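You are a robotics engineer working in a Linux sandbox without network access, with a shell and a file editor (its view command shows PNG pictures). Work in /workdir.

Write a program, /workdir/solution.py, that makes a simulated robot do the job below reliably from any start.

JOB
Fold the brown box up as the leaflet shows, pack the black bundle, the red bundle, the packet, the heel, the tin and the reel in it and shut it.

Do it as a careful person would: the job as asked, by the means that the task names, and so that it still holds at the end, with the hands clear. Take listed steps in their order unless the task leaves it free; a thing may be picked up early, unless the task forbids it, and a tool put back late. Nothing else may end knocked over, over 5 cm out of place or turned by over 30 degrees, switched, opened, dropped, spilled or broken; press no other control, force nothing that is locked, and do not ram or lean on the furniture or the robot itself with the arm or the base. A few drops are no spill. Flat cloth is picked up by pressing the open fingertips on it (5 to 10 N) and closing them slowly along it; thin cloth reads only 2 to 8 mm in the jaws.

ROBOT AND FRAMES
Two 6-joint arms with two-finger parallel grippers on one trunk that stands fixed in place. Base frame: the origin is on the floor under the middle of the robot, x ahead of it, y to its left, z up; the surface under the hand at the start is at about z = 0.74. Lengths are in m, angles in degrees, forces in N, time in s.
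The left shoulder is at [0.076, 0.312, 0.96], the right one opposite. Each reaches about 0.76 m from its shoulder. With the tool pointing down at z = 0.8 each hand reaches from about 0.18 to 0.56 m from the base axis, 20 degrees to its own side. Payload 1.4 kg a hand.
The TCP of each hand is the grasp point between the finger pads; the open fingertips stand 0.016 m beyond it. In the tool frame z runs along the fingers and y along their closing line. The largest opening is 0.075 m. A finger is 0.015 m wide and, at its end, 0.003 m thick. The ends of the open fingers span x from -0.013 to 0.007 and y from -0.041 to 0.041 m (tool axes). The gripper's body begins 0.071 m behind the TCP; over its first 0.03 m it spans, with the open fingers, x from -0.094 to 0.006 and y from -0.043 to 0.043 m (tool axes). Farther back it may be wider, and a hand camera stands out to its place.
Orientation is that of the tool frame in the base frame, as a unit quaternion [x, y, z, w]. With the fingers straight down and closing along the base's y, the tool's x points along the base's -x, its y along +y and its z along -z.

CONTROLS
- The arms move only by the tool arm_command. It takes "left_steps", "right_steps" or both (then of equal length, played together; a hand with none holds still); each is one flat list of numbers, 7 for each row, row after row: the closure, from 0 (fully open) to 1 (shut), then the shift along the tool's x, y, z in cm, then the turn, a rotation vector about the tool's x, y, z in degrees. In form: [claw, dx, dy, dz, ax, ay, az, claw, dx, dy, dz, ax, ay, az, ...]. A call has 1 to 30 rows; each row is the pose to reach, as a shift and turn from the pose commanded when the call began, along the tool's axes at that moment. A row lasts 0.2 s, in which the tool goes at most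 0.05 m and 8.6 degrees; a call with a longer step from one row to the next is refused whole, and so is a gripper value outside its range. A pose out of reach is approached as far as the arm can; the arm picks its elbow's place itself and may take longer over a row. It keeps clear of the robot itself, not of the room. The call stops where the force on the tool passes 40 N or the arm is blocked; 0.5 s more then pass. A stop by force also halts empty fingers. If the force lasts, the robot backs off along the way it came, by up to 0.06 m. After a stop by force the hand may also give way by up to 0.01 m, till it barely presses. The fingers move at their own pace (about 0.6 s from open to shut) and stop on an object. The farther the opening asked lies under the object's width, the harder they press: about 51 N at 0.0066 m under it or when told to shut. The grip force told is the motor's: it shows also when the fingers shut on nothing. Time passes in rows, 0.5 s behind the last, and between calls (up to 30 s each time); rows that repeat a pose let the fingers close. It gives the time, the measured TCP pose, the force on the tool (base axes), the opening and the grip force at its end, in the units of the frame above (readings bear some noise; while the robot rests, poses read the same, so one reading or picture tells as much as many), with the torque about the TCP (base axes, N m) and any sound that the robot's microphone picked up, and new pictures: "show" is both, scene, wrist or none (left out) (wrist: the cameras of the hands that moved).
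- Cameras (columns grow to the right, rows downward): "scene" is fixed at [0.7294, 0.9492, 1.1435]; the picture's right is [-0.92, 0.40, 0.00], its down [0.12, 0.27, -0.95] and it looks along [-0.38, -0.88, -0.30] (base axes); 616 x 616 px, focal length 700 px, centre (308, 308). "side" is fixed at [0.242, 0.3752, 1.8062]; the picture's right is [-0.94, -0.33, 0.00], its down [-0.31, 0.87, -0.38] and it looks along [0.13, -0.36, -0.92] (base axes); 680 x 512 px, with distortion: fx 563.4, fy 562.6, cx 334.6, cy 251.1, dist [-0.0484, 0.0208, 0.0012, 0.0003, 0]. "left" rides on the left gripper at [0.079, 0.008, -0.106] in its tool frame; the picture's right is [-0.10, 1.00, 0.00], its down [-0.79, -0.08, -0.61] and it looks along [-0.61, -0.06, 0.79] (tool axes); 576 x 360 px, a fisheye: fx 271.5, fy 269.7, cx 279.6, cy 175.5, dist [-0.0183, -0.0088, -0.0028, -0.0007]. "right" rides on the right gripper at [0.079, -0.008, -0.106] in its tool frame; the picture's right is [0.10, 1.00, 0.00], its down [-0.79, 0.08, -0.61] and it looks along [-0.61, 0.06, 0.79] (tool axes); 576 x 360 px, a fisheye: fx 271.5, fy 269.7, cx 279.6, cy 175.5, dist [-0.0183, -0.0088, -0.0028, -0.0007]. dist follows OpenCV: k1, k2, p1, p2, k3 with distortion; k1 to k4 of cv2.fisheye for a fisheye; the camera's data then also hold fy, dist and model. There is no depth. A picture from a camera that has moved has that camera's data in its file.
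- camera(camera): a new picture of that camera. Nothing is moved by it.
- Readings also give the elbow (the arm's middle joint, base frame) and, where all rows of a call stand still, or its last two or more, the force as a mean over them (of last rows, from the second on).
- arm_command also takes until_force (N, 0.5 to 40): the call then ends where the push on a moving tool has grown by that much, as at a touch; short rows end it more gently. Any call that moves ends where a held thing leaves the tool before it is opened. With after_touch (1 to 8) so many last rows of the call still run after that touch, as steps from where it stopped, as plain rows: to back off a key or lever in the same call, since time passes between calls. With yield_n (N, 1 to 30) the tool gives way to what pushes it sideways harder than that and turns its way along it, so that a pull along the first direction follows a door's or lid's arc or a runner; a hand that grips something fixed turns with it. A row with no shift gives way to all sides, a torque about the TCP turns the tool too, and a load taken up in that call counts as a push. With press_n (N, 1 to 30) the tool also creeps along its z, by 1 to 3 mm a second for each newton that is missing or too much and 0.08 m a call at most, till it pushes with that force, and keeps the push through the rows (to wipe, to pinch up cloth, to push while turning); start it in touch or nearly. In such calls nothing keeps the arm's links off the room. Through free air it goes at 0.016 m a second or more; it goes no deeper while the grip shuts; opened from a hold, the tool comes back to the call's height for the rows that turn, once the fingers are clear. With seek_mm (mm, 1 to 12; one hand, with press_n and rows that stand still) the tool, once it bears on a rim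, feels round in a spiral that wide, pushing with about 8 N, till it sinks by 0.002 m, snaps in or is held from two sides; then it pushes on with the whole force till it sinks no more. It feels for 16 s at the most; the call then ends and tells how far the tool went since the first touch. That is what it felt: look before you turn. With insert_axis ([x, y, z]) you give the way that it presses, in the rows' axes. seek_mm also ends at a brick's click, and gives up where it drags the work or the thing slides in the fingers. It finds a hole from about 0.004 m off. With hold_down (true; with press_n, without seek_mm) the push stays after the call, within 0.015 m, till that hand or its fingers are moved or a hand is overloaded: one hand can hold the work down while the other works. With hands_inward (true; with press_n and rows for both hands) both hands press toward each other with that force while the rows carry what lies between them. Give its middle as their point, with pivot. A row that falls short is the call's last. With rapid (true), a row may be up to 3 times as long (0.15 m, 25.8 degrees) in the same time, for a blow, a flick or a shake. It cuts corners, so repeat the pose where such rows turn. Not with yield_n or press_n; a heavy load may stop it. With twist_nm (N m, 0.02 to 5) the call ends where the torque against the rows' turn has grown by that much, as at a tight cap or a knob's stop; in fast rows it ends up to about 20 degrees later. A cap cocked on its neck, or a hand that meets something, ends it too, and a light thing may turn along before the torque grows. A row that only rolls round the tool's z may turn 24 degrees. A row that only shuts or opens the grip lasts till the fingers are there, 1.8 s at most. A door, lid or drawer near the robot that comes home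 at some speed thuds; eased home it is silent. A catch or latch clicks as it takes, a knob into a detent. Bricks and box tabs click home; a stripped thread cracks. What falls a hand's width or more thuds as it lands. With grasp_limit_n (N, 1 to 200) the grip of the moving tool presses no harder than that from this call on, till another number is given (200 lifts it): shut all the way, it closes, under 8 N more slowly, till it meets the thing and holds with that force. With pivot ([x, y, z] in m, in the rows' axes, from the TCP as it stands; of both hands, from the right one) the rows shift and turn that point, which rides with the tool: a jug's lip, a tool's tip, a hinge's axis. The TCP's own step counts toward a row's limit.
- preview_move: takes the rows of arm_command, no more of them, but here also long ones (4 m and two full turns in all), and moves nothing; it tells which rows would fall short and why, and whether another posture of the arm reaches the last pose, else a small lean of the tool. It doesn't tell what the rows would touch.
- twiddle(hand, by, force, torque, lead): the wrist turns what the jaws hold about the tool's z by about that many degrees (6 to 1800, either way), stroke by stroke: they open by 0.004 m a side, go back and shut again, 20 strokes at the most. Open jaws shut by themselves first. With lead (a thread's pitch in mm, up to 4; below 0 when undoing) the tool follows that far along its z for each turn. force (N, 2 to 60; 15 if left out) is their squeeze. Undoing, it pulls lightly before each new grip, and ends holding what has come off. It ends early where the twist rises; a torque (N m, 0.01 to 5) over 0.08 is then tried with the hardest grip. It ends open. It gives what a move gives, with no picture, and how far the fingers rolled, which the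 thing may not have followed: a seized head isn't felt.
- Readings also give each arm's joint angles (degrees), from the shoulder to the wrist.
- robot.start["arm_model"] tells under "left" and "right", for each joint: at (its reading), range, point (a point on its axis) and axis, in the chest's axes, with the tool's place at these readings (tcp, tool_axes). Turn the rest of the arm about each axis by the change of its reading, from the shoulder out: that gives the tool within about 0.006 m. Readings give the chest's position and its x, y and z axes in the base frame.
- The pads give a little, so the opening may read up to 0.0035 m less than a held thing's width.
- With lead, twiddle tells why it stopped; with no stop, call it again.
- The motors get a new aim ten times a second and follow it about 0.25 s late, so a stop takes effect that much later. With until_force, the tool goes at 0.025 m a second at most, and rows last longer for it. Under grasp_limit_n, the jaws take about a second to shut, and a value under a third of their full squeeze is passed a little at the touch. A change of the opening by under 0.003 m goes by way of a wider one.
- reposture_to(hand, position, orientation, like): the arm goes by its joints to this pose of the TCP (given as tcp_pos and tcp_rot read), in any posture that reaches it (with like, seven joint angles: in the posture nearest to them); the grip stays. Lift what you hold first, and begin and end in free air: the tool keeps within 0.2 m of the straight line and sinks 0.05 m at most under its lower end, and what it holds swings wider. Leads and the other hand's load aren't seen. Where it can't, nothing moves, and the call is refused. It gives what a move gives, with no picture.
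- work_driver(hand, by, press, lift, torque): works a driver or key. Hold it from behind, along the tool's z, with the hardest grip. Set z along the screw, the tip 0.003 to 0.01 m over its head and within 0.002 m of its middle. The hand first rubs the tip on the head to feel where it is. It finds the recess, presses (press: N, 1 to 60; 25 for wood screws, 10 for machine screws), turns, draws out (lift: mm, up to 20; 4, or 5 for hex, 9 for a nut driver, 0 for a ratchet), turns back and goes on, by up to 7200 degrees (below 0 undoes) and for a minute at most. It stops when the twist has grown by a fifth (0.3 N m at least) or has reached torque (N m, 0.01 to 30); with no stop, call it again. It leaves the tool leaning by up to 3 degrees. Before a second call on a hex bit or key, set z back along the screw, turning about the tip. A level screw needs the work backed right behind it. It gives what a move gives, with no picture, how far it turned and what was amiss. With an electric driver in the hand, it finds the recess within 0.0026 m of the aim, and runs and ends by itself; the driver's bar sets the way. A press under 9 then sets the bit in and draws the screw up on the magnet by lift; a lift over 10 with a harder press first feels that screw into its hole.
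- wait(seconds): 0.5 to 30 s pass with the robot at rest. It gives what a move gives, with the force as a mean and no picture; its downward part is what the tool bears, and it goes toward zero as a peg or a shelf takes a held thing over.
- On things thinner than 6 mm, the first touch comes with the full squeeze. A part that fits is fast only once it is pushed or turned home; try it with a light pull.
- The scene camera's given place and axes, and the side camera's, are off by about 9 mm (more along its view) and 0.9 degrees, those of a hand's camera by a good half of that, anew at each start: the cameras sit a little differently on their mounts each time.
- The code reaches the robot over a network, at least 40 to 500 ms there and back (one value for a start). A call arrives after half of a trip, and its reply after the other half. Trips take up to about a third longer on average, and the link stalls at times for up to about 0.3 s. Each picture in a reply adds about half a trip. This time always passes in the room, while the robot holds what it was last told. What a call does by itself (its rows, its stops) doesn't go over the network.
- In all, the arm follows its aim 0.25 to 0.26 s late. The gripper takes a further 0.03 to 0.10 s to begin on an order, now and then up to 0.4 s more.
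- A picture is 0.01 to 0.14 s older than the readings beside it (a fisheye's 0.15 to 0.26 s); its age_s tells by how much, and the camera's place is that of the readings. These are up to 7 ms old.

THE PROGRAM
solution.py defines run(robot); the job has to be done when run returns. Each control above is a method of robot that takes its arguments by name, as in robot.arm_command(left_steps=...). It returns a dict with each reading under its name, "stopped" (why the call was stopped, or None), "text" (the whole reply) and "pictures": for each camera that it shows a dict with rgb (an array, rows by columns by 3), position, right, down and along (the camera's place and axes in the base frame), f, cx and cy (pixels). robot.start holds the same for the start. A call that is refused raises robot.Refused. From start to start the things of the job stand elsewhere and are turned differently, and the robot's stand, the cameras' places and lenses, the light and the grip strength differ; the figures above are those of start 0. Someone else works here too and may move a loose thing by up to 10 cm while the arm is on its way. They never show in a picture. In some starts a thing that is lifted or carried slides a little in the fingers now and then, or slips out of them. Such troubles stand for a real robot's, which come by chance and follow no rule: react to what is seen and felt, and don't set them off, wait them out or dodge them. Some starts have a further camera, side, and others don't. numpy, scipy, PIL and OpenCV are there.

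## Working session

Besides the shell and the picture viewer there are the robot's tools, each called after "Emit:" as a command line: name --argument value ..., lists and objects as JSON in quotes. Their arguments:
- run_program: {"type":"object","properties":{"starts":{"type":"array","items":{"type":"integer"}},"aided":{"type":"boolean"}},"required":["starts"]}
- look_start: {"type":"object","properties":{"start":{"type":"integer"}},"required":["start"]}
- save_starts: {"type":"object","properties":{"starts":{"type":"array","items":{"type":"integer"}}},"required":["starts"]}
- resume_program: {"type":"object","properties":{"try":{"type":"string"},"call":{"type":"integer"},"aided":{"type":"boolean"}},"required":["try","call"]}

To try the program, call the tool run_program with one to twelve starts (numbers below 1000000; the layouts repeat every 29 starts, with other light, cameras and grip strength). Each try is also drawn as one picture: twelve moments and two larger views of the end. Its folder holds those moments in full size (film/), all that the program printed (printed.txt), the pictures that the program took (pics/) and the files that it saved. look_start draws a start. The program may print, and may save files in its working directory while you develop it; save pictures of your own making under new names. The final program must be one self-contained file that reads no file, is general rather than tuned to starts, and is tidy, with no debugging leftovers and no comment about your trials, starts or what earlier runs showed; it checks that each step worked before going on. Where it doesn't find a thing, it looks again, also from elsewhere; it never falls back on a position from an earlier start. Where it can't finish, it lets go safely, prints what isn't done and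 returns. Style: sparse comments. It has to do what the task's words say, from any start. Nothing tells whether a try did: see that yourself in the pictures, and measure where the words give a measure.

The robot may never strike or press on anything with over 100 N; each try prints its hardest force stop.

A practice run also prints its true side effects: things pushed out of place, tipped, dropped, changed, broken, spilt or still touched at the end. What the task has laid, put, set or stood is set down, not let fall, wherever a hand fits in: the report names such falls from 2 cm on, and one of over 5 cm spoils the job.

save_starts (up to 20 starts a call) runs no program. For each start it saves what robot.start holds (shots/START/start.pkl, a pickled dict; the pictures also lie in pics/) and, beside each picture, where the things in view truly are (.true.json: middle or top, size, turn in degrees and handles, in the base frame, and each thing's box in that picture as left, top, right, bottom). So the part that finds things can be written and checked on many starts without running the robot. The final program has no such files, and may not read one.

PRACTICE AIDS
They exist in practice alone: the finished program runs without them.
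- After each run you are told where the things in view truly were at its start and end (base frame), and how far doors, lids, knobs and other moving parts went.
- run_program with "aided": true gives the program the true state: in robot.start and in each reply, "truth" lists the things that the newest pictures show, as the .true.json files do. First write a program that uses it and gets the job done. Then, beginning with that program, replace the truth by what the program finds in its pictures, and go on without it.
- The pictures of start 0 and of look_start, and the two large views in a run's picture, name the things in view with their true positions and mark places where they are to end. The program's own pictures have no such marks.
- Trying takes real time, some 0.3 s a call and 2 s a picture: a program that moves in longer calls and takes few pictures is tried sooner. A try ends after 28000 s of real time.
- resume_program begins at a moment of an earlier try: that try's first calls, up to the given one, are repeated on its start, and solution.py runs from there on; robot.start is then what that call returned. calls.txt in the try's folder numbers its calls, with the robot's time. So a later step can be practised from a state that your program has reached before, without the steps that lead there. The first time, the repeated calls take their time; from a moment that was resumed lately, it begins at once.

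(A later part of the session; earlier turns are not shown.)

```bash
cd /workdir && wc -l src/*.py t/x4.py t/dbg.py && cat src/a_geometry.py src/b_camera.py src/c_arms.py
```

```text
   126 src/a_geometry.py
   119 src/b_camera.py
   288 src/c_arms.py
    58 src/d_box.py
   226 src/e_track.py
   139 src/f_things.py
   197 src/g_moves.py
   333 src/h_fold.py
   318 src/i_pack.py
   197 src/j_job.py
    45 t/x4.py
   112 t/dbg.py
  2158 total
"""Folds the flat card blank into a box, packs six things in it and shuts it.

Lengths are in mm, angles in degrees, forces in N. The box frame has its origin under the middle of the bottom,
x toward the lid and y to the left. Moves are written for the left hand and mirrored for the right one.
"""
import re
import time

import cv2
import numpy as np
from scipy.spatial.transform import Rotation

X, Y, Z = np.eye(3)
HANDS = ("left", "right")
OTHER = {"left": "right", "right": "left"}
SIDE = {"left": 1, "right": -1}
MIRROR = {"left": np.array([1, 1, 1]), "right": np.array([1, -1, 1])}
TABLE = 740.0
TIP = np.array([3.0, 0.0, 14.5])                        # shut fingertips in the tool frame


class Failed(Exception):
    pass


class Stopped(Failed):
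    pass


# ---- geometry

def unit(v):
    v = np.asarray(v, float)
    return v / (np.linalg.norm(v, axis=-1, keepdims=True) + 1e-12)


def turned(vector):
    return cv2.Rodrigues(np.radians(np.asarray(vector, float)))[0]


def rot(axis, deg):
    return turned(unit(axis) * deg)


def rotvec(R):
    return np.degrees(Rotation.from_matrix(R[:3, :3]).as_rotvec())


def pose(p=(0, 0, 0), R=np.eye(3)):
    T = np.eye(4)
    T[:3, :3], T[:3, 3] = R, p
    return T


def nudge(x):
    return pose(x[:3], turned(x[3:6]))


def about(point, axis, deg):
    R = rot(axis, deg)
    return pose(point - R @ point, R)


def on_table(x, y, yaw=0.0):
    return pose([x, y, TABLE], rot(Z, yaw))


def heading(v):
    return np.degrees(np.arctan2(v[1], v[0]))


def flat(T):
    return on_table(T[0, 3], T[1, 3], heading(T[:3, 0]))


def inv(T):
    return pose(-T[:3, :3].T @ T[:3, 3], T[:3, :3].T)


def apply(T, P):
    return np.asarray(P, float) @ T[:3, :3].T + T[:3, 3]


def blend(A, B, t):
    return pose(A[:3, 3] * (1 - t) + B[:3, 3] * t, A[:3, :3] @ turned(rotvec(inv(A) @ B) * t))


def apart(A, B):
    return np.linalg.norm(A[:3, 3] - B[:3, 3]), np.linalg.norm(rotvec(inv(A) @ B))


def wrap(a, period=360):
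    return (a + period / 2) % period - period / 2


def between(keys, count):
    """The rows after the first of a table, with `count` even steps from each row to the next."""
    keys = np.array(keys, float)
    return np.concatenate([np.linspace(a, b, count + 1)[1:] for a, b in zip(keys[:-1], keys[1:])])


def robust_step(residual, x, sigma, scale):
    """One Gauss-Newton step on Cauchy-weighted residuals with a zero-mean prior on x."""
    r = residual(x)
    J = np.array([(residual(x + e * 1e-3) - r) / 1e-3 for e in np.eye(len(x))]).T
    w = 1 / (scale ** 2 + r ** 2)
    return x - np.linalg.solve(J.T @ (J * w[:, None]) + np.diag(1 / sigma ** 2), J.T @ (w * r) + x / sigma ** 2)


def tool(tip, z, x, at=TIP):
    """The tool pose that has its point `at` on `tip`, its fingers along z and its flat side toward x."""
    z = unit(z)
    y = unit(np.cross(z, x))
    R = np.array([np.cross(y, z), y, z]).T
    return pose(np.asarray(tip, float) - R @ at, R)


def lean(forward=0.0, inward=0.0, toward=180.0):
    """Directions of the fingers, tipped away from the robot and toward the middle, and of their flat side."""
    return rot(X, -inward) @ rot(Y, -forward) @ -Z, rot(Z, toward) @ X


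def leans(*keys):
    """A lean for each fold angle, from rows of: angle, forward, inward, toward."""
    K = np.array(keys, float)
    return lambda a: lean(*(np.interp(a, K[:, 0], K[:, i]) for i in (1, 2, 3)))


# ---- hand cameras

class Picture:
    def __init__(self, data):
        self.rgb = data["rgb"]
        self.f = np.array([data["f"], data.get("fy", data["f"])])
        self.c = np.array([data["cx"], data["cy"]])
        self.k = np.asarray(data["dist"], float)
        axes = np.array([data["right"], data["down"], data["along"]]).T
        self.T = pose(np.asarray(data["position"]) * 1000, Rotation.from_matrix(axes).as_matrix())

    def project(self, P, T=None):
        v = apply(inv(self.T if T is None else T), P)
        r = np.linalg.norm(v[..., :2], axis=-1, keepdims=True) + 1e-9
        t = np.minimum(np.arctan2(r, v[..., 2:]), 1.45)
        return v[..., :2] / r * t * np.polyval([*self.k[::-1], 1], t * t) * self.f + self.c

    def rays(self, px):
        seen = (np.asarray(px, float) - self.c) / self.f
        t = d = np.linalg.norm(seen, axis=-1, keepdims=True) + 1e-9
        for _ in range(6):
            t = d / np.polyval([*self.k[::-1], 1], np.minimum(t, 1.45) ** 2)
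        return np.concatenate([seen / d * np.sin(t), np.cos(t)], -1) @ self.T[:3, :3].T

    def on_level(self, px, z):
        rays = self.rays(px)
        return self.T[:3, 3] + rays * (z - self.T[2, 3]) / np.minimum(rays[..., 2:], -0.02)

    def inside(self, px, rim=3):
        h, w = self.rgb.shape[:2]
        ok = (px[..., 0] > rim) & (px[..., 0] < w - 1 - rim) & (px[..., 1] > rim) & (px[..., 1] < h - 1 - rim)
        return ok & (np.linalg.norm((px - self.c) / self.f, axis=-1) < 1.03)

    def develop(self, white, mount):
        """Adds the white-balanced colour, the brightness, how card-like each pixel is and where the gripper isn't."""
        tint, self.light = colours(self.rgb)
        tint = (tint - white).astype(np.float32)
        self.hue, self.saturation = np.degrees(np.arctan2(tint[..., 1], tint[..., 0])), np.linalg.norm(tint, axis=-1)
        brown, stray = tint @ CARD / (CARD @ CARD), np.abs(tint @ unit(CARD[::-1] * [1, -1]))
        self.card = (ramp(brown, 0.2, 0.9) * ramp(brown, 2.1, 1.7) * ramp(stray, 0.13, 0.07)).astype(np.float32)
        hidden = np.zeros(self.light.shape, np.uint8)
        for s in (1, -1):
            for part in zip(FINGER_SHADOW[:-1], FINGER_SHADOW[1:]):
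                P = [(x, s * (self.gap / 2 + y), z) for z, back, half in part for x, y in ((7, 0), (7, half), (back, 0))]
                cv2.fillConvexPoly(hidden, cv2.convexHull(np.int32(self.project(P, mount))), 1)
        cv2.fillPoly(hidden, [np.int32(self.project(BODY_SHADOW, mount))], 1)
        rows, columns = np.indices(hidden.shape)
        self.free = (self.inside(np.stack([columns, rows], -1)) & (cv2.dilate(hidden, np.ones((7, 7))) == 0)
                     ).astype(np.float32)


CARD = np.array([0.175, -0.23])                         # tint: logs of red and of blue over green
FINGER_SHADOW = [(15, -3, 3), (0, -16, 5.5), (-20, -28, 10.5), (-50, -60, 23), (-62, -90, 25)]
BODY_SHADOW = [(7, y, -62) for y in range(-54, 55, 18)] + [(7, 54, -140), (7, 0, -140), (7, -54, -140)]


def ramp(v, zero, one):
    return np.clip((v - zero) / (one - zero), 0, 1)


def colours(rgb):
    logs = np.log(cv2.GaussianBlur(rgb.astype(np.float32), (0, 0), 0.6) + 3)
    return logs[..., ::2] - logs[..., 1:2], logs[..., 1]


def find_white(pictures):
    """A camera's colour cast: the tint that is common both as the light table and, shifted, as the card."""
    tint, light = (np.concatenate([part[:230:2, ::2].reshape(115 * part.shape[1] // 2, -1) for part in parts])
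                   for parts in zip(*(colours(p.rgb) for p in pictures)))
    bins = np.arange(-0.405, 0.41, 0.01)
    table, card = (cv2.GaussianBlur(np.histogram2d(*t.T, bins=bins)[0], (0, 0), 1.5)
                   for t in (tint[light[:, 0] > np.log(100)], tint[light[:, 0] > np.log(60)] - CARD))
    return bins[list(np.unravel_index(np.argmax(table * card), table.shape))] + 0.005


def sample(image, px):
    grid = px.reshape(len(px), -1, 2).astype(np.float32)
    return cv2.remap(image, grid, None, cv2.INTER_LINEAR).reshape(px.shape[:-1] + image.shape[2:])


def peak(score):
    """Sub-sample place and height of the maximum of each row."""
    rows = np.arange(len(score))
    k = np.clip(score.argmax(1), 1, score.shape[1] - 2)
    a, b, c = score[rows, k - 1], score[rows, k], score[rows, k + 1]
    return k + np.clip(0.5 * (a - c) / np.minimum(a - 2 * b + c, -1e-6), -1, 1), b


FINGER_OUTER = [(7, 40.6, 12), (7, 42.8, 0), (7, 44.9, -12), (7, 48.0, -20), (7, 60.6, -50)]
FINGER_INNER = [(5.5, 37.5, 14), (-3.1, 37.5, 14.1), (-8, 37.5, 9.5), (-17.4, 37.5, -1.6), (-30.5, 37.5, -22.5)]


def fit_mount(pictures, mount):
    """Where the hand camera sits on the tool, from the outline of the open fingers."""
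    P, D, side = [], [], []
    for line, out in ((FINGER_OUTER, 1), (FINGER_INNER, -1)):
        for a, b in zip(np.array(line[:-1], float), np.array(line[1:], float)):
            for t in np.arange(0, 1, 1.5 / np.linalg.norm(b - a)):
                for hand in HANDS:
                    P.append((a + t * (b - a)) * MIRROR[hand])
                    D.append(unit(b - a) * MIRROR[hand])
                    side.append(SIDE[hand] * out)
    P, D, side, pic = np.array(P), np.array(D), np.array(side), pictures[0]
    grey = np.mean([p.rgb.max(-1) for p in pictures], 0).astype(np.float32)
    coarse = np.log(cv2.GaussianBlur(grey, (0, 0), 0.6) + 20)
    x, sigma = np.zeros(6), np.array([5, 5, 5, 0.4, 0.4, 0.4])
    for reach in (30, 16, 8, 4, 3):
        px = pic.project(P, mount @ nudge(x))
        along = unit(pic.project(P + 0.1 * D, mount @ nudge(x)) - px)
        normal = np.c_[along[:, 1], -along[:, 0]] * side[:, None]
        steps = np.arange(-reach - 1, reach + 1.1, 0.5)
        line = sample(coarse if reach > 4 else grey, px[:, None] + normal[:, None] * steps[:, None])
        found = px + normal * (peak(line[:, 4:] - line[:, :-4])[0] / 2 - reach)[:, None]
        for _ in range(5):
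            x = robust_step(lambda v: ((pic.project(P, mount @ nudge(v)) - found) * normal).sum(1), x, sigma,
                            max(0.7, reach / 5))
    return mount @ nudge(x)


# ---- arms

JOINTS = [0, 1, 3, 4, 5, 6]
STICK = np.array([0.15, 1.2, 0.8, 0.82, 0.85, 0.9])     # joint friction as an angle
SAG = np.array([0.0, 0.3, 0.2, 0.0, 0.0, 0.0])
GAIN = np.radians([80, 80, 80, 10, 10, 10])             # joint stiffness, N m per degree
PLAY = np.array([-0.15, 0.0, 0.1, -0.4, -0.55, -0.85])  # backlash


class Arm:
    """Kinematics of one arm, and a fitted model of how the real tool differs from its readings."""
    SIGMA = np.r_[[2.5] * 6, [3.0] * 3, [0.7] * 3, [2.0] * 3, [0.6] * 6, [0.25] * 6]

    def __init__(self, model, chest):
        self.at = np.array(model["at"])[JOINTS]
        self.low, self.high = np.array(model["range"])[JOINTS].T
        self.low[2] = 18
        self.points = (np.array(model["point"])[JOINTS] + chest) * 1000
        self.axes = unit(np.array(model["axis"])[JOINTS])
        self.home = pose((np.array(model["tcp"]) + chest) * 1000,
                         Rotation.from_matrix(np.array(model["tool_axes"]).T).as_matrix())
        self.K = np.array([np.cross(np.eye(3), a) for a in self.axes])
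        self.set_error(np.zeros(len(self.SIGMA)))

    def set_error(self, e):
        self.error = e
        self.foot = pose(self.points[0]) @ nudge(e[6:12]) @ pose(-self.points[0])
        self.end = pose(e[12:15])

    def chain(self, q):
        a = np.radians(q - self.at)[:, None, None]
        turns = np.eye(3) + np.sin(a) * self.K + (1 - np.cos(a)) * (self.K @ self.K)
        R, p, points, axes = np.eye(3), np.zeros(3), np.empty((6, 3)), np.empty((6, 3))
        for i in range(6):
            points[i], axes[i] = R @ self.points[i] + p, R @ self.axes[i]
            R = R @ turns[i]
            p = points[i] - R @ self.points[i]
        return pose(p, R) @ self.home, points, axes

    def fk(self, q):
        return self.chain(q)[0]

    def jacobian(self, q):
        T, points, axes = self.chain(q)
        return T, np.vstack([np.cross(axes, T[:3, 3] - points).T, axes.T])

    def ik(self, T, q=None):
        if q is None:
            q = np.array([heading(T[:3, 3] - self.points[0]) * self.axes[0][2], 40, 80, 40, 90, 0])
        for _ in range(25):
            M, J = self.jacobian(q)
            miss = np.r_[T[:3, 3] - M[:3, 3], cv2.Rodrigues(T[:3, :3] @ M[:3, :3].T)[0].ravel() * 200]
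            if np.abs(miss).max() < 0.02:
                return np.r_[q[:5], wrap(q[5])], True
            J[3:] *= 200
            step = np.degrees(np.linalg.solve(J.T @ J + 10 * np.eye(6), J.T @ miss))
            q = q + step * min(1, 25 / np.abs(step).max())
            q[2] = max(q[2], 2)
        return q, False

    def slip(self, q, way):
        e = self.error
        return e[:6] + e[15:21] * (q - [40, 40, 80, 50, 90, 0]) / 50 + (PLAY + e[21:27]) * way

    def real(self, q, way):
        return self.foot @ self.fk(q + self.slip(q, way)) @ self.end

    def solve(self, T, q=None, way=0.0):
        """Motor angles that bring the real tool to T, and how many degrees they keep from the joints' ends."""
        joints, found = self.ik(inv(self.foot) @ T @ inv(self.end), q)
        q = joints - self.slip(joints - self.slip(joints, way), way)
        return q, min((q - self.low).min(), (self.high - q).min()) if found else -np.inf


class Step:
    """A waypoint: real tool pose, opening, force to lean with, and the most mm per row on the way there."""

    def __init__(self, T=None, gap=None, push=(0, 0, 0), pace=30.0, rows=1, swing=False):
        self.T, self.gap, self.push = T, gap, np.asarray(push, float)
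        self.pace, self.rows, self.swing = pace, rows, swing


class Hand:
    def __init__(self, name, start):
        self.name = name
        self.arm = Arm(start["arm_model"][name], np.array(start["chest position"]))
        self.read(start)
        self.settle()
        self.way, self.astray = np.zeros(6), False
        self.claw = float(np.clip(1 - self.gap / 75, 0, 1))
        self.mount = inv(self.told) @ Picture(start["pictures"][name]).T

    def read(self, reply):
        n = self.name
        self.told = pose(np.array(reply[n + "_tcp_pos"]) * 1000, Rotation.from_quat(reply[n + "_tcp_rot"]).as_matrix())
        self.q = np.array(reply[n + "_joint angles"])[JOINTS]
        self.force = np.array(reply[n + "_force"])
        self.gap = reply[n + "_finger_gap"] * 1000

    def settle(self):
        """Takes the measured pose as the commanded one, as the robot does after a stop."""
        self.sent, self.aim, self.at = self.told, self.q, self.q
        self.lead, self.push, self.moved = np.zeros(6), np.zeros(3), False

    def fell_short(self, at_the_end):
        """Estimates the pose that the robot has commanded in place of one out of reach."""
        self.sent, self.astray = self.told @ inv(self.arm.fk(self.aim)) @ self.sent if at_the_end else self.told, True
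        if at_the_end:
            self.aim = self.q

    @property
    def T(self):
        return self.arm.real(self.q, self.way)

    @property
    def goal(self):
        return self.arm.real(self.aim, self.way)

    @property
    def tip(self):
        return apply(self.T, TIP)

    def give(self, direction):
        """How many mm the tip yields for each newton along this direction."""
        lever = self.arm.jacobian(self.q)[1][:3].T @ direction
        return lever @ np.radians(lever / 1000 / GAIN)

    def flex(self, q):
        return self.arm.jacobian(q)[1][:3].T @ self.push / 1000 / GAIN

    def rows(self, step):
        """Commands for one waypoint, led by the joints' friction and by the force asked."""
        arm = self.arm
        if step.T is None and step.push.any() and not self.moved:
            self.aim = self.q
        self.moved = True
        A, push, first, out = self.goal, self.push, self.aim, []
        B = A if step.T is None else step.T
        self.claw = self.claw if step.gap is None else 1 - step.gap / 75
        far, turn = apart(A, B)
        count = max(step.rows, int(np.ceil(max(far / step.pace, turn / min(7.0, step.pace)))))
        if step.swing:
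            last, room = arm.solve(B, None, self.way)
            count = max(count, int(np.abs(last - first).max() / 8) + 1)
        for t in np.arange(1, count + 1) / count:
            q, room = (first + t * (last - first), room) if step.swing else arm.solve(blend(A, B, t), self.aim, self.way)
            if room < -6:
                raise Failed(f"the {self.name} arm cannot reach {B[:3, 3].round()}")
            way = np.clip(self.way + (q - self.aim) / 0.7, -1, 1)
            q = np.clip(q - arm.slip(q, way) + arm.slip(q, self.way), arm.low, arm.high)
            self.aim, self.way, self.push = q, way, push + t * (step.push - push)
            q = q + self.flex(q)
            moving = np.abs(q - self.at) > 0.15
            self.lead, self.at = np.where(moving, np.sign(q - self.at), self.lead), np.where(moving, q, self.at)
            command = np.clip(q + STICK * self.lead - SAG, arm.low + [0.5, 0.5, -3.5, 0.5, 0.5, 0.5], arm.high - 0.5)
            out.append((arm.fk(command), self.claw))
        return out


class Rig:
    def __init__(self, robot):
        self.robot = robot
        self.hands = {n: Hand(n, robot.start) for n in HANDS}
        self.clicks, self.still = 0, True

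    def call(self, control, **args):
        self.still = control == "camera"
        try:
            reply = getattr(self.robot, control)(**args)
        except self.robot.Refused as refusal:
            raise Failed(f"the robot refused a move: {refusal}")
        self.clicks += sum(line.count("click") for line in reply.get("text", "").split("\n") if "heard" in line)
        if "left_tcp_pos" in reply:
            for hand in self.hands.values():
                hand.read(reply)
        return reply

    def picture(self, name):
        if not self.still:
            time.sleep(0.25)
        hand = self.hands[name]
        picture = Picture(self.call("camera", camera=name)["pictures"][name])
        picture.hand, picture.q, picture.way, picture.gap = name, hand.q, hand.way, hand.gap
        return self.locate(picture)

    def locate(self, picture):
        """Places the camera of a picture by the arm's model."""
        hand = self.hands[picture.hand]
        T = hand.arm.real(picture.q, picture.way)
        picture.T, picture.tip = T @ hand.mount, apply(T, TIP)
        return picture

    def plan(self, plans):
        """Rows for lists of Steps, one list for each hand named, in step with each other."""
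        tracks = {n: [] for n in plans}
        for hand in map(self.hands.get, plans):
            hand.at, hand.moved = hand.q + hand.flex(hand.q), False
        for i in range(max(map(len, plans.values()))):
            for n, plan in plans.items():
                if i < len(plan):
                    tracks[n] += self.hands[n].rows(plan[i])
            longest = max(map(len, tracks.values()))
            for track in tracks.values():
                track += track[-1:] * (longest - len(track))
        return [dict(zip(tracks, row)) for row in zip(*tracks.values())]

    def move(self, squeeze=None, **plans):
        hands = [self.hands[n] for n in plans]
        before = [dict(vars(hand)) for hand in hands]
        try:
            rows = self.plan(plans)
        except Failed:
            for hand, state in zip(hands, before):
                vars(hand).update(state)
            raise
        self.play(rows, squeeze)
        for _ in range(3):
            before = [hand.q for hand in hands]
            if not any(np.abs(hand.q - hand.aim).max() > 4 and not hand.push.any() for hand in hands):
                break
            self.play(rows[-1:] * 2)
            if max(np.abs(hand.q - q).max() for hand, q in zip(hands, before)) < 1:
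                break

    def spread(self, rows):
        """The rows with more between them wherever a step would be too long."""
        last, out = {n: self.hands[n].sent for n in rows[0]}, []
        for row in rows:
            parts = 1 + int(max(max(far / 48, turn / 8.3) for n in row for far, turn in [apart(last[n], row[n][0])]))
            out += [{n: (blend(last[n], T, k / parts), claw) for n, (T, claw) in row.items()} for k in range(1, parts + 1)]
            last = {n: row[n][0] for n in row}
        return out

    def play(self, rows, squeeze=None):
        """Sends rows. A call that ends only because card came loose from the jaws is taken up where it ended."""
        rows, patience = self.spread(rows), 3
        while rows:
            held = {n: (hand.sent, hand.claw) for n, hand in self.hands.items()}
            reply = self.send(rows[:30], squeeze)
            stop = str(reply["stopped"] or "")
            if "left the tool" in stop and patience:
                for hand in self.hands.values():
                    hand.sent = hand.told
                done = min([int(row) for row in re.findall(r"row (\d+)", stop)] + [len(rows), 30]) - 1
                rows, patience = self.spread([held | row for row in rows[done:]]), patience - 1
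                continue
            if stop:
                self.halt(stop, rows[0])
            for name, why in re.findall(r"(left|right) hand out of reach(.*)", reply["text"]):
                self.hands[name].fell_short(len(rows) <= 30)
                if any(float(far) > 0.02 for far in re.findall(r"short by ([\d.]+) m", why)):
                    raise Stopped(f"the {name} arm fell short")
            rows = self.spread(rows[30:]) if rows[30:] else []

    def halt(self, why, moving=()):
        """A stop takes the load off both hands; one that was only holding the work presses again."""
        idle = {n: [Step(push=hand.push, rows=2)] for n, hand in self.hands.items() if n not in moving and hand.push.any()}
        for hand in self.hands.values():
            hand.settle()
        if idle and moving:
            self.move(**idle)
        raise Stopped(why)

    def wait(self, seconds):
        stop = self.call("wait", seconds=seconds)["stopped"]
        if stop:
            self.halt(stop)

    def resync(self, name):
        """Rows are relative, so a command that the robot has altered is given anew as an absolute pose."""
        hand = self.hands[name]
        if hand.astray or np.abs(hand.q - hand.aim).max() > 1.6:
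            self.call("reposture_to", hand=name, position=list(hand.sent[:3, 3] / 1000),
                      orientation=list(Rotation.from_matrix(hand.sent[:3, :3]).as_quat()), like=list(np.insert(hand.q, 2, 0)))
            hand.astray = False

    def send(self, rows, squeeze):
        args = {} if squeeze is None else {"grasp_limit_n": squeeze}
        for n in rows[0]:
            back = inv(self.hands[n].sent)
            args[n + "_steps"] = [float(v) for row in rows for D in [back @ row[n][0]]
                                  for v in (row[n][1], *D[:3, 3] / 10, *rotvec(D))]
        reply = self.call("arm_command", **args)
        for n in rows[0]:
            self.hands[n].sent = rows[-1][n][0]
        return reply
```

```bash
cd /workdir && cat src/d_box.py src/e_track.py
```

```text
# ---- the box as hinged panels: parent, a point of the crease, its axis, outline on the flat blank

def mirrored(half):
    return half + [(x, -y) for x, y in half[::-1]]


PANELS = {
    "bottom": (None, None, None, mirrored([(-79, 106.5), (79, 106.5)])),
    "front": ("bottom", (-79, 0), Y, mirrored([(-128.2, 107), (-79, 107)])),
    "top": ("front", (-128.2, 0), Y, mirrored([(-134.8, 103), (-128.2, 103)])),
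    "inner": ("top", (-134.8, 0), Y, mirrored([(-181.4, 100.4), (-134.8, 103)])),
    "back": ("bottom", (79, 0), -Y, mirrored([(79, 106.5), (128.3, 106.5)])),
    "lid": ("back", (128.3, 0), -Y, mirrored([(128.3, 102.1), (277, 102.1)])),
    "flap": ("lid", (277, 0), -Y, mirrored([(277, 97.8), (318.7, 85.3)])),
}
for _hand, _s in SIDE.items():
    for _part, _parent, _at, _axis, _outline in (
            ("side", "bottom", (0, 106.5), _s * X, [(-76, 106.5), (-76, 155.7), (76, 155.7), (76, 106.5)]),
            ("front ear", _hand + " side", (-75.7, 0), Y,
             [(-134.7, 109.3), (-134.7, 144), (-114, 153.7), (-76, 153.7), (-76, 109.3)]),
            ("back ear", _hand + " side", (75.7, 0), -Y,
             [(76, 109.7), (76, 153.8), (112, 153.8), (131.9, 144), (131.9, 109.7)]),
            ("wing", "lid", (0, 102.1), _s * X,
             [(134, 102.1), (142, 117), (158, 131.4), (181, 143.5), (255.5, 143.5), (270, 102.1)])):
        PANELS[f"{_hand} {_part}"] = (_parent, (_at[0], _s * _at[1]), _axis, [(x, _s * y) for x, y in _outline][::_s])
HINGES = list(PANELS)[1:]
MID = 1.5                                               # half the card's thickness


def frames(angles):
    """For each panel, the motion from its place on the flat blank to its place at these fold angles."""
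    out = {"bottom": np.eye(4)}
    for name in HINGES:
        parent, at, axis, _ = PANELS[name]
        out[name] = out[parent] @ about(np.array([*at, MID]), axis, angles.get(name, 0.0))
    return out


def depth_in(outline, P):
    """How far points lie inside a convex, clockwise outline."""
    O = np.array(outline, float)
    E = unit(np.roll(O, -1, 0) - O)
    return (E[:, 1] * (P[..., None, 0] - O[:, 0]) - E[:, 0] * (P[..., None, 1] - O[:, 1])).min(-1)


def finger_points():
    """The skin of the shut fingers in the tool frame."""
    out = []
    for z in np.arange(15.0, -60, -1.5):
        flare = np.interp(-z, [-15, -9.5, 2, 22, 43, 55, 60], [-3, -8, -17, -30, -50, -75, -94])
        half = np.interp(-z, [-15, -12, 0, 12, 20, 50, 70], [2.7, 3.1, 5.3, 7.4, 10.5, 23, 25])
        out += [(x, s * half * np.interp(x, [-94, 7], [0.5, 1]), z) for x in np.linspace(7, flare, 8) for s in (1, -1)]
    return np.array(out)


FINGERS = finger_points()


# ---- seeing the box

def edge_pieces():
    """Short pieces of all cut edges and creases: panel, middle, half length along the edge, whether a crease."""
    def on_crease(name, p):
        _, at, axis, _ = PANELS[name]
        return np.linalg.norm(np.cross(p - [*at, MID], axis)) < 0.5

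    out = []
    for i, (name, (parent, _, _, outline)) in enumerate(PANELS.items()):
        corners = np.c_[outline, np.full(len(outline), MID)]
        for a, b in zip(corners, np.roll(corners, -1, 0)):
            count = int(np.linalg.norm(b - a) / 15 + 0.4)
            for p in (a + (b - a) * (k + 0.5) / count for k in range(count)):
                if not any(PANELS[child][0] == name and on_crease(child, p) for child in HINGES):
                    tab = p[0] < -181 and 45 < abs(p[1]) < 75
                    out.append((i, p - 2.9 * tab * X, (b - a) / count / 2, bool(parent) and on_crease(name, p)))
    return map(np.array, zip(*out))


def hangs_on(panel, hinge):
    return panel is not None and (panel == hinge or hangs_on(PANELS[panel][0], hinge))


PIECE_PANEL, PIECE_AT, PIECE_HALF, PIECE_CREASE = edge_pieces()
PIECE_PARENT = np.array([list(PANELS).index(panel[0] or "bottom") for panel in PANELS.values()])[PIECE_PANEL]
CARRIES = np.array([[hangs_on(panel, hinge) for hinge in HINGES] for panel in PANELS])
OFFSETS = np.arange(-12, 12.01, 0.5)


class Shape:
    """The box's panels and edges in the room."""

    def __init__(self, box, angles):
        self.frames = np.array([box @ F for F in frames(angles).values()])
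        R, p = self.frames[PIECE_PANEL, :3, :3], self.frames[PIECE_PANEL, :3, 3]
        self.at, self.half = (R @ PIECE_AT[..., None])[..., 0] + p, (R @ PIECE_HALF[..., None])[..., 0]
        self.normal, self.parent_normal = R[..., 2], self.frames[PIECE_PARENT, :3, 2]
        self.pivots = np.array([apply(F, [*PANELS[n][1], MID]) for n, F in zip(HINGES, self.frames[1:])])
        self.axes = np.array([F[:3, :3] @ PANELS[n][2] for n, F in zip(HINGES, self.frames[1:])])

    def hit(self, eye, P):
        """How far from the eye the rays through these points first meet a panel."""
        rays, first = unit(P - eye), np.full(P.shape[:-1], np.inf)
        for F, (_, _, _, outline) in zip(self.frames, PANELS.values()):
            origin, along = apply(inv(F), eye), rays @ F[:3, :3]
            far = (MID - origin[2]) / (along[..., 2] + 1e-9)
            met = (far > 0) & (depth_in(outline, origin + along * far[..., None]) > -0.5)
            first = np.where(met, np.minimum(first, far), first)
        return first

    def surface(self, step=22):
        grid = np.stack(np.meshgrid(np.arange(-176, 320, step), np.arange(-143, 150, step), MID), -1).reshape(-1, 3)
        return np.concatenate([apply(F, grid[depth_in(panel[3], grid) > 3])
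                               for F, panel in zip(self.frames, PANELS.values())])


class Edges:
    """The pieces of edge that a camera should see: outline against the room, or a line between card and card."""

    def __init__(self, picture, camera, shape, among=True):
        eye = camera[:3, 3]
        view = shape.at - eye
        across = unit(np.cross(view, shape.half))
        beside = np.stack([0 * across, 4.5 * across, -4.5 * across])
        hit = shape.hit(eye, shape.at + beside)
        plus, minus = np.isfinite(hit[1:])
        px = picture.project(shape.at, camera)
        keep = among & (hit[0] > np.linalg.norm(view, axis=1) - 2.5) & (plus | minus) & picture.inside(px)
        keep &= np.linalg.norm(np.cross(unit(view), unit(shape.half)), axis=1) > 0.15
        self.picture, self.index, self.outline = picture, np.flatnonzero(keep), (plus != minus)[keep]
        outward = np.cross(shape.normal, shape.half)
        across = (across * np.where(np.where(plus == minus, (across * outward).sum(1) < 0, plus), -1, 1)[:, None])[keep]
        view, normal, parent, crease = view[keep], shape.normal[keep], shape.parent_normal[keep], PIECE_CREASE[keep]
        thick = MID * np.where(crease, 1, np.abs((normal * across).sum(1)))
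        self.broadside = ramp(np.abs((normal * unit(view)).sum(1)), 0.05, 0.3)
        facing, parent_facing = (-np.sign((n * view).sum(1, keepdims=True)) for n in (normal, parent))
        cut_shows = ~crease & ((outward[keep] * view).sum(1) < 0)
        corner = np.where(crease[:, None], 1.2 * unit(normal + parent) * np.where(facing == parent_facing, facing, -1),
                          normal * facing * ~cut_shows[:, None])
        self.at = shape.at[keep] + np.where(self.outline[:, None], across * thick[:, None], MID * corner)
        thick = np.where(self.outline, 0, np.where(crease, 1.2, thick * cut_shows))
        self.px = picture.project(self.at[:, None] + shape.half[keep, None] * np.linspace(-0.7, 0.7, 4)[:, None], camera)
        along = unit(self.px[:, -1] - self.px[:, 0])
        normal = np.c_[along[:, 1], -along[:, 0]]
        moved = picture.project(self.at[:, None] + np.r_[np.eye(3) * 0.1, np.zeros((1, 3))], camera)
        slope = ((moved[:, :3] - moved[:, 3:]) * normal[:, None]).sum(-1) / 0.1
        self.scale = np.abs((slope * across).sum(1))
        sign = np.sign((slope * across).sum(1))[:, None]
        self.normal, self.slope, self.width = normal * sign, slope * sign, thick * self.scale

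    def profile(self, image, offsets):
        px = self.px[:, :, None] + self.normal[:, None, None] * offsets[:, None, :, None]
        return sample(image, px).mean(1)

    def score(self, offsets):
        """From 0 to 1, how much each piece looks like its edge when shifted across by these pixels."""
        picture = self.picture
        span = np.maximum(self.width + 1.1, offsets[:, 1] - offsets[:, 0])[:, None]
        inner, outer = (self.profile(picture.card, offsets + s * (span + 1.5)) for s in (-1, 1))
        near, far = (self.profile(picture.card, offsets + s * span) for s in (-1, 1))
        a, b, c = (self.profile(picture.light, offsets + s * span) for s in (-1, 0, 1))
        outline = np.clip(near - far, 0, 1) * ramp(inner, 0.3, 0.7) * ramp(outer, 0.7, 0.3)
        contrast = np.abs(a - c) + 2 * np.maximum(np.minimum(a, c) - b, 0)
        line = contrast / (contrast + 0.15) * ramp(np.where(a > c, inner, outer), 0.3, 0.7)
        line *= np.where(PIECE_CREASE[self.index, None], 1, ramp(inner, 0.4, 0.8))
        return np.where(self.outline[:, None], outline, line) * (self.profile(picture.free, offsets) > 0.9)


class Sighting:
    """Fits the box's pose, its fold angles and a small error of each camera's pose to pictures."""

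    def __init__(self, pictures, box, angles, box_sigma, angle_sigma, camera_sigma):
        self.pictures, self.start = pictures, (box, np.array([angles[n] for n in HINGES]))
        self.sigma = np.r_[box_sigma, [angle_sigma[n] for n in HINGES], np.tile(camera_sigma, len(pictures))]
        self.set(np.zeros(len(self.sigma)))

    def set(self, x):
        self.x = x
        self.box = self.start[0] @ nudge(x[:6])
        self.angles = dict(zip(HINGES, self.start[1] + x[6:20]))
        self.cameras = [pose(p.tip) @ nudge(e) @ pose(-p.tip) @ p.T for p, e in zip(self.pictures, x[20:].reshape(-1, 6))]
        self.shape = Shape(self.box, self.angles)

    def edges(self, among=True):
        return [Edges(p, camera, self.shape, among) for p, camera in zip(self.pictures, self.cameras)]

    def jacobian(self, i, edges):
        g, P, R = edges.slope, edges.at, self.start[0][:3, :3]
        J = np.zeros((len(g), len(self.x)))
        J[:, :6] = np.c_[g @ R, np.radians(np.cross(P - self.box[:3, 3], g)) @ R]
        swing = np.cross(self.shape.axes, P[:, None] - self.shape.pivots)
        J[:, 6:20] = np.radians((swing * g[:, None]).sum(-1)) * CARRIES[PIECE_PANEL[edges.index]]
        J[:, 20 + 6 * i:26 + 6 * i] = -np.c_[g, np.radians(np.cross(P - self.pictures[i].tip, g))]
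        return J

    def refine(self, rounds=12, spread=None):
        """Matches edges within a window that narrows as the fit gets surer."""
        prior = np.diag(1 / self.sigma ** 2)
        window = np.diag(self.sigma ** 2) if spread is None else spread
        for _ in range(rounds):
            H, b, matched, expected = prior.copy(), -prior @ self.x, 0, 0
            for i, edges in enumerate(self.edges()):
                if not len(edges.index):
                    continue
                J = self.jacobian(i, edges)
                noise = np.where(edges.outline, 0.35 + 0.3 * edges.scale, 0.5 + 0.9 * edges.scale)
                doubt = np.sqrt(np.minimum(((J @ window) * J).sum(1), 900) + noise ** 2)
                offsets = OFFSETS * np.maximum(doubt / 4.5, 0.4)[:, None]
                near = np.exp(-0.5 * (offsets / doubt[:, None]) ** 2)
                weight = edges.score(offsets) ** 3 * near + 1e-9
                total = weight.sum(1)
                shift = (weight * offsets).sum(1) / total
                spreading = (weight * (offsets - shift[:, None]) ** 2).sum(1) / total
                sure = weight.max(1) / (weight.max(1) + np.where(edges.outline, 0.03, 0.02))
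                w = sure / (noise ** 2 + 0.5 * spreading + 0.15 * doubt ** 2) * np.clip(1 - spreading / doubt ** 2, 0.1, 1)
                H += J.T @ (J * w[:, None])
                b += J.T @ (w * shift)
                clear = edges.outline & (sample(edges.picture.free, edges.px).min(1) > 0.9)
                matched, expected = matched + (sure[clear] > 0.6).sum(), expected + clear.sum()
            self.covariance = np.linalg.inv(H)
            self.set(self.x + self.covariance @ b)
            window = 0.4 * window + 0.6 * self.covariance
        self.matched, self.share = matched, matched / max(expected, 1)
        self.doubt = dict(zip(HINGES, np.sqrt(np.diag(self.covariance))[6:20]))
        return self

    def scan(self, hinge, values):
        """Jumps to the angle at which the hinge's panels match best, if the fit has settled at another."""
        k, scores = HINGES.index(hinge), []
        among = CARRIES[PIECE_PANEL, k] & ~(PIECE_CREASE & (PIECE_PANEL == k + 1))
        for value in values:
            shape, total = Shape(self.box, {**self.angles, hinge: value}), 0
            for edges in (Edges(p, camera, shape, among) for p, camera in zip(self.pictures, self.cameras)):
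                if len(edges.index):
                    score = edges.score(np.outer(0.5 + edges.scale, [-1, 0, 1])).max(1)
                    total += (score - 0.35) @ (edges.broadside * (sample(edges.picture.free, edges.px).min(1) > 0.9))
            scores.append(total - 0.6 * np.log1p(((value - self.start[1][k]) / self.sigma[6 + k]) ** 2))
        best = values[np.argmax(scores)]
        if abs(best - self.angles[hinge]) > 4:
            self.start[1][k], self.x[6 + k] = best, 0
            self.set(self.x)
            self.refine(5, self.covariance + np.diag(np.eye(len(self.x))[6 + k] * 9))


def search_box(pictures, box, angles, reach, turn):
    """The place on the table near `box` at which most of the box's surface falls on card in the pictures."""
    points = Shape(pose(0 * Z, rot(Z, -heading(box[:3, 0])) @ box[:3, :3]), angles).surface()
    votes = [cv2.blur(np.where(p.light > np.log(60), 2 * p.card - 1, p.card) * p.free, (5, 5)) for p in pictures]
    random = np.random.default_rng(0)
    middle, spread = np.array([*box[:2, 3], heading(box[:3, 0])]), np.array([reach, reach, turn], float) / 2
    for count in (900, 300, 300, 200, 200, 200):
        tries = middle + spread * random.normal(size=(count, 3))
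        P = np.array([apply(pose([x, y, box[2, 3]], rot(Z, yaw)), points) for x, y, yaw in tries])
        score = sum(sample(vote, p.project(P)).sum(1) for p, vote in zip(pictures, votes))
        best = tries[np.argsort(-score)[:12]]
        middle, spread = best.mean(0), 1.3 * best.std(0) + 0.1 * spread
    return pose([*middle[:2], box[2, 3]], rot(Z, middle[2] - heading(box[:3, 0])) @ box[:3, :3])


def calibrate(hands, sightings, box):
    """Fits the arms' errors and the blank's place to the camera poses measured against the blank."""
    n = len(Arm.SIGMA)
    views = [(s.pictures[0], inv(s.box) @ s.cameras[0] @ inv(hands[s.pictures[0].hand].mount),
              np.linalg.inv(np.linalg.cholesky(3 * s.covariance[20:, 20:] + np.diag(np.repeat([1.2, 0.4], 3) ** 2))))
             for s in sightings]

    def place(x):
        return box @ pose([x[-3], x[-2], 0], rot(Z, x[-1]))

    def residual(x):
        for i, hand in enumerate(hands.values()):
            hand.arm.set_error(x[i * n:(i + 1) * n])
        out, B = [], place(x)
        for picture, seen, weight in views:
            T, S = hands[picture.hand].arm.real(picture.q, picture.way), B @ seen
            turn = np.degrees(cv2.Rodrigues(T[:3, :3] @ S[:3, :3].T)[0].ravel())
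            out.append(weight @ np.r_[apply(T, TIP) - apply(S, TIP), turn])
        return np.concatenate(out)

    x = np.zeros(2 * n + 3)
    for scale in (10, 3, 1.5, 1.5):
        x = robust_step(residual, x, np.r_[Arm.SIGMA, Arm.SIGMA, 30, 30, 5], scale)
    return place(x), np.abs(residual(x)).reshape(-1, 6).max(1)
```

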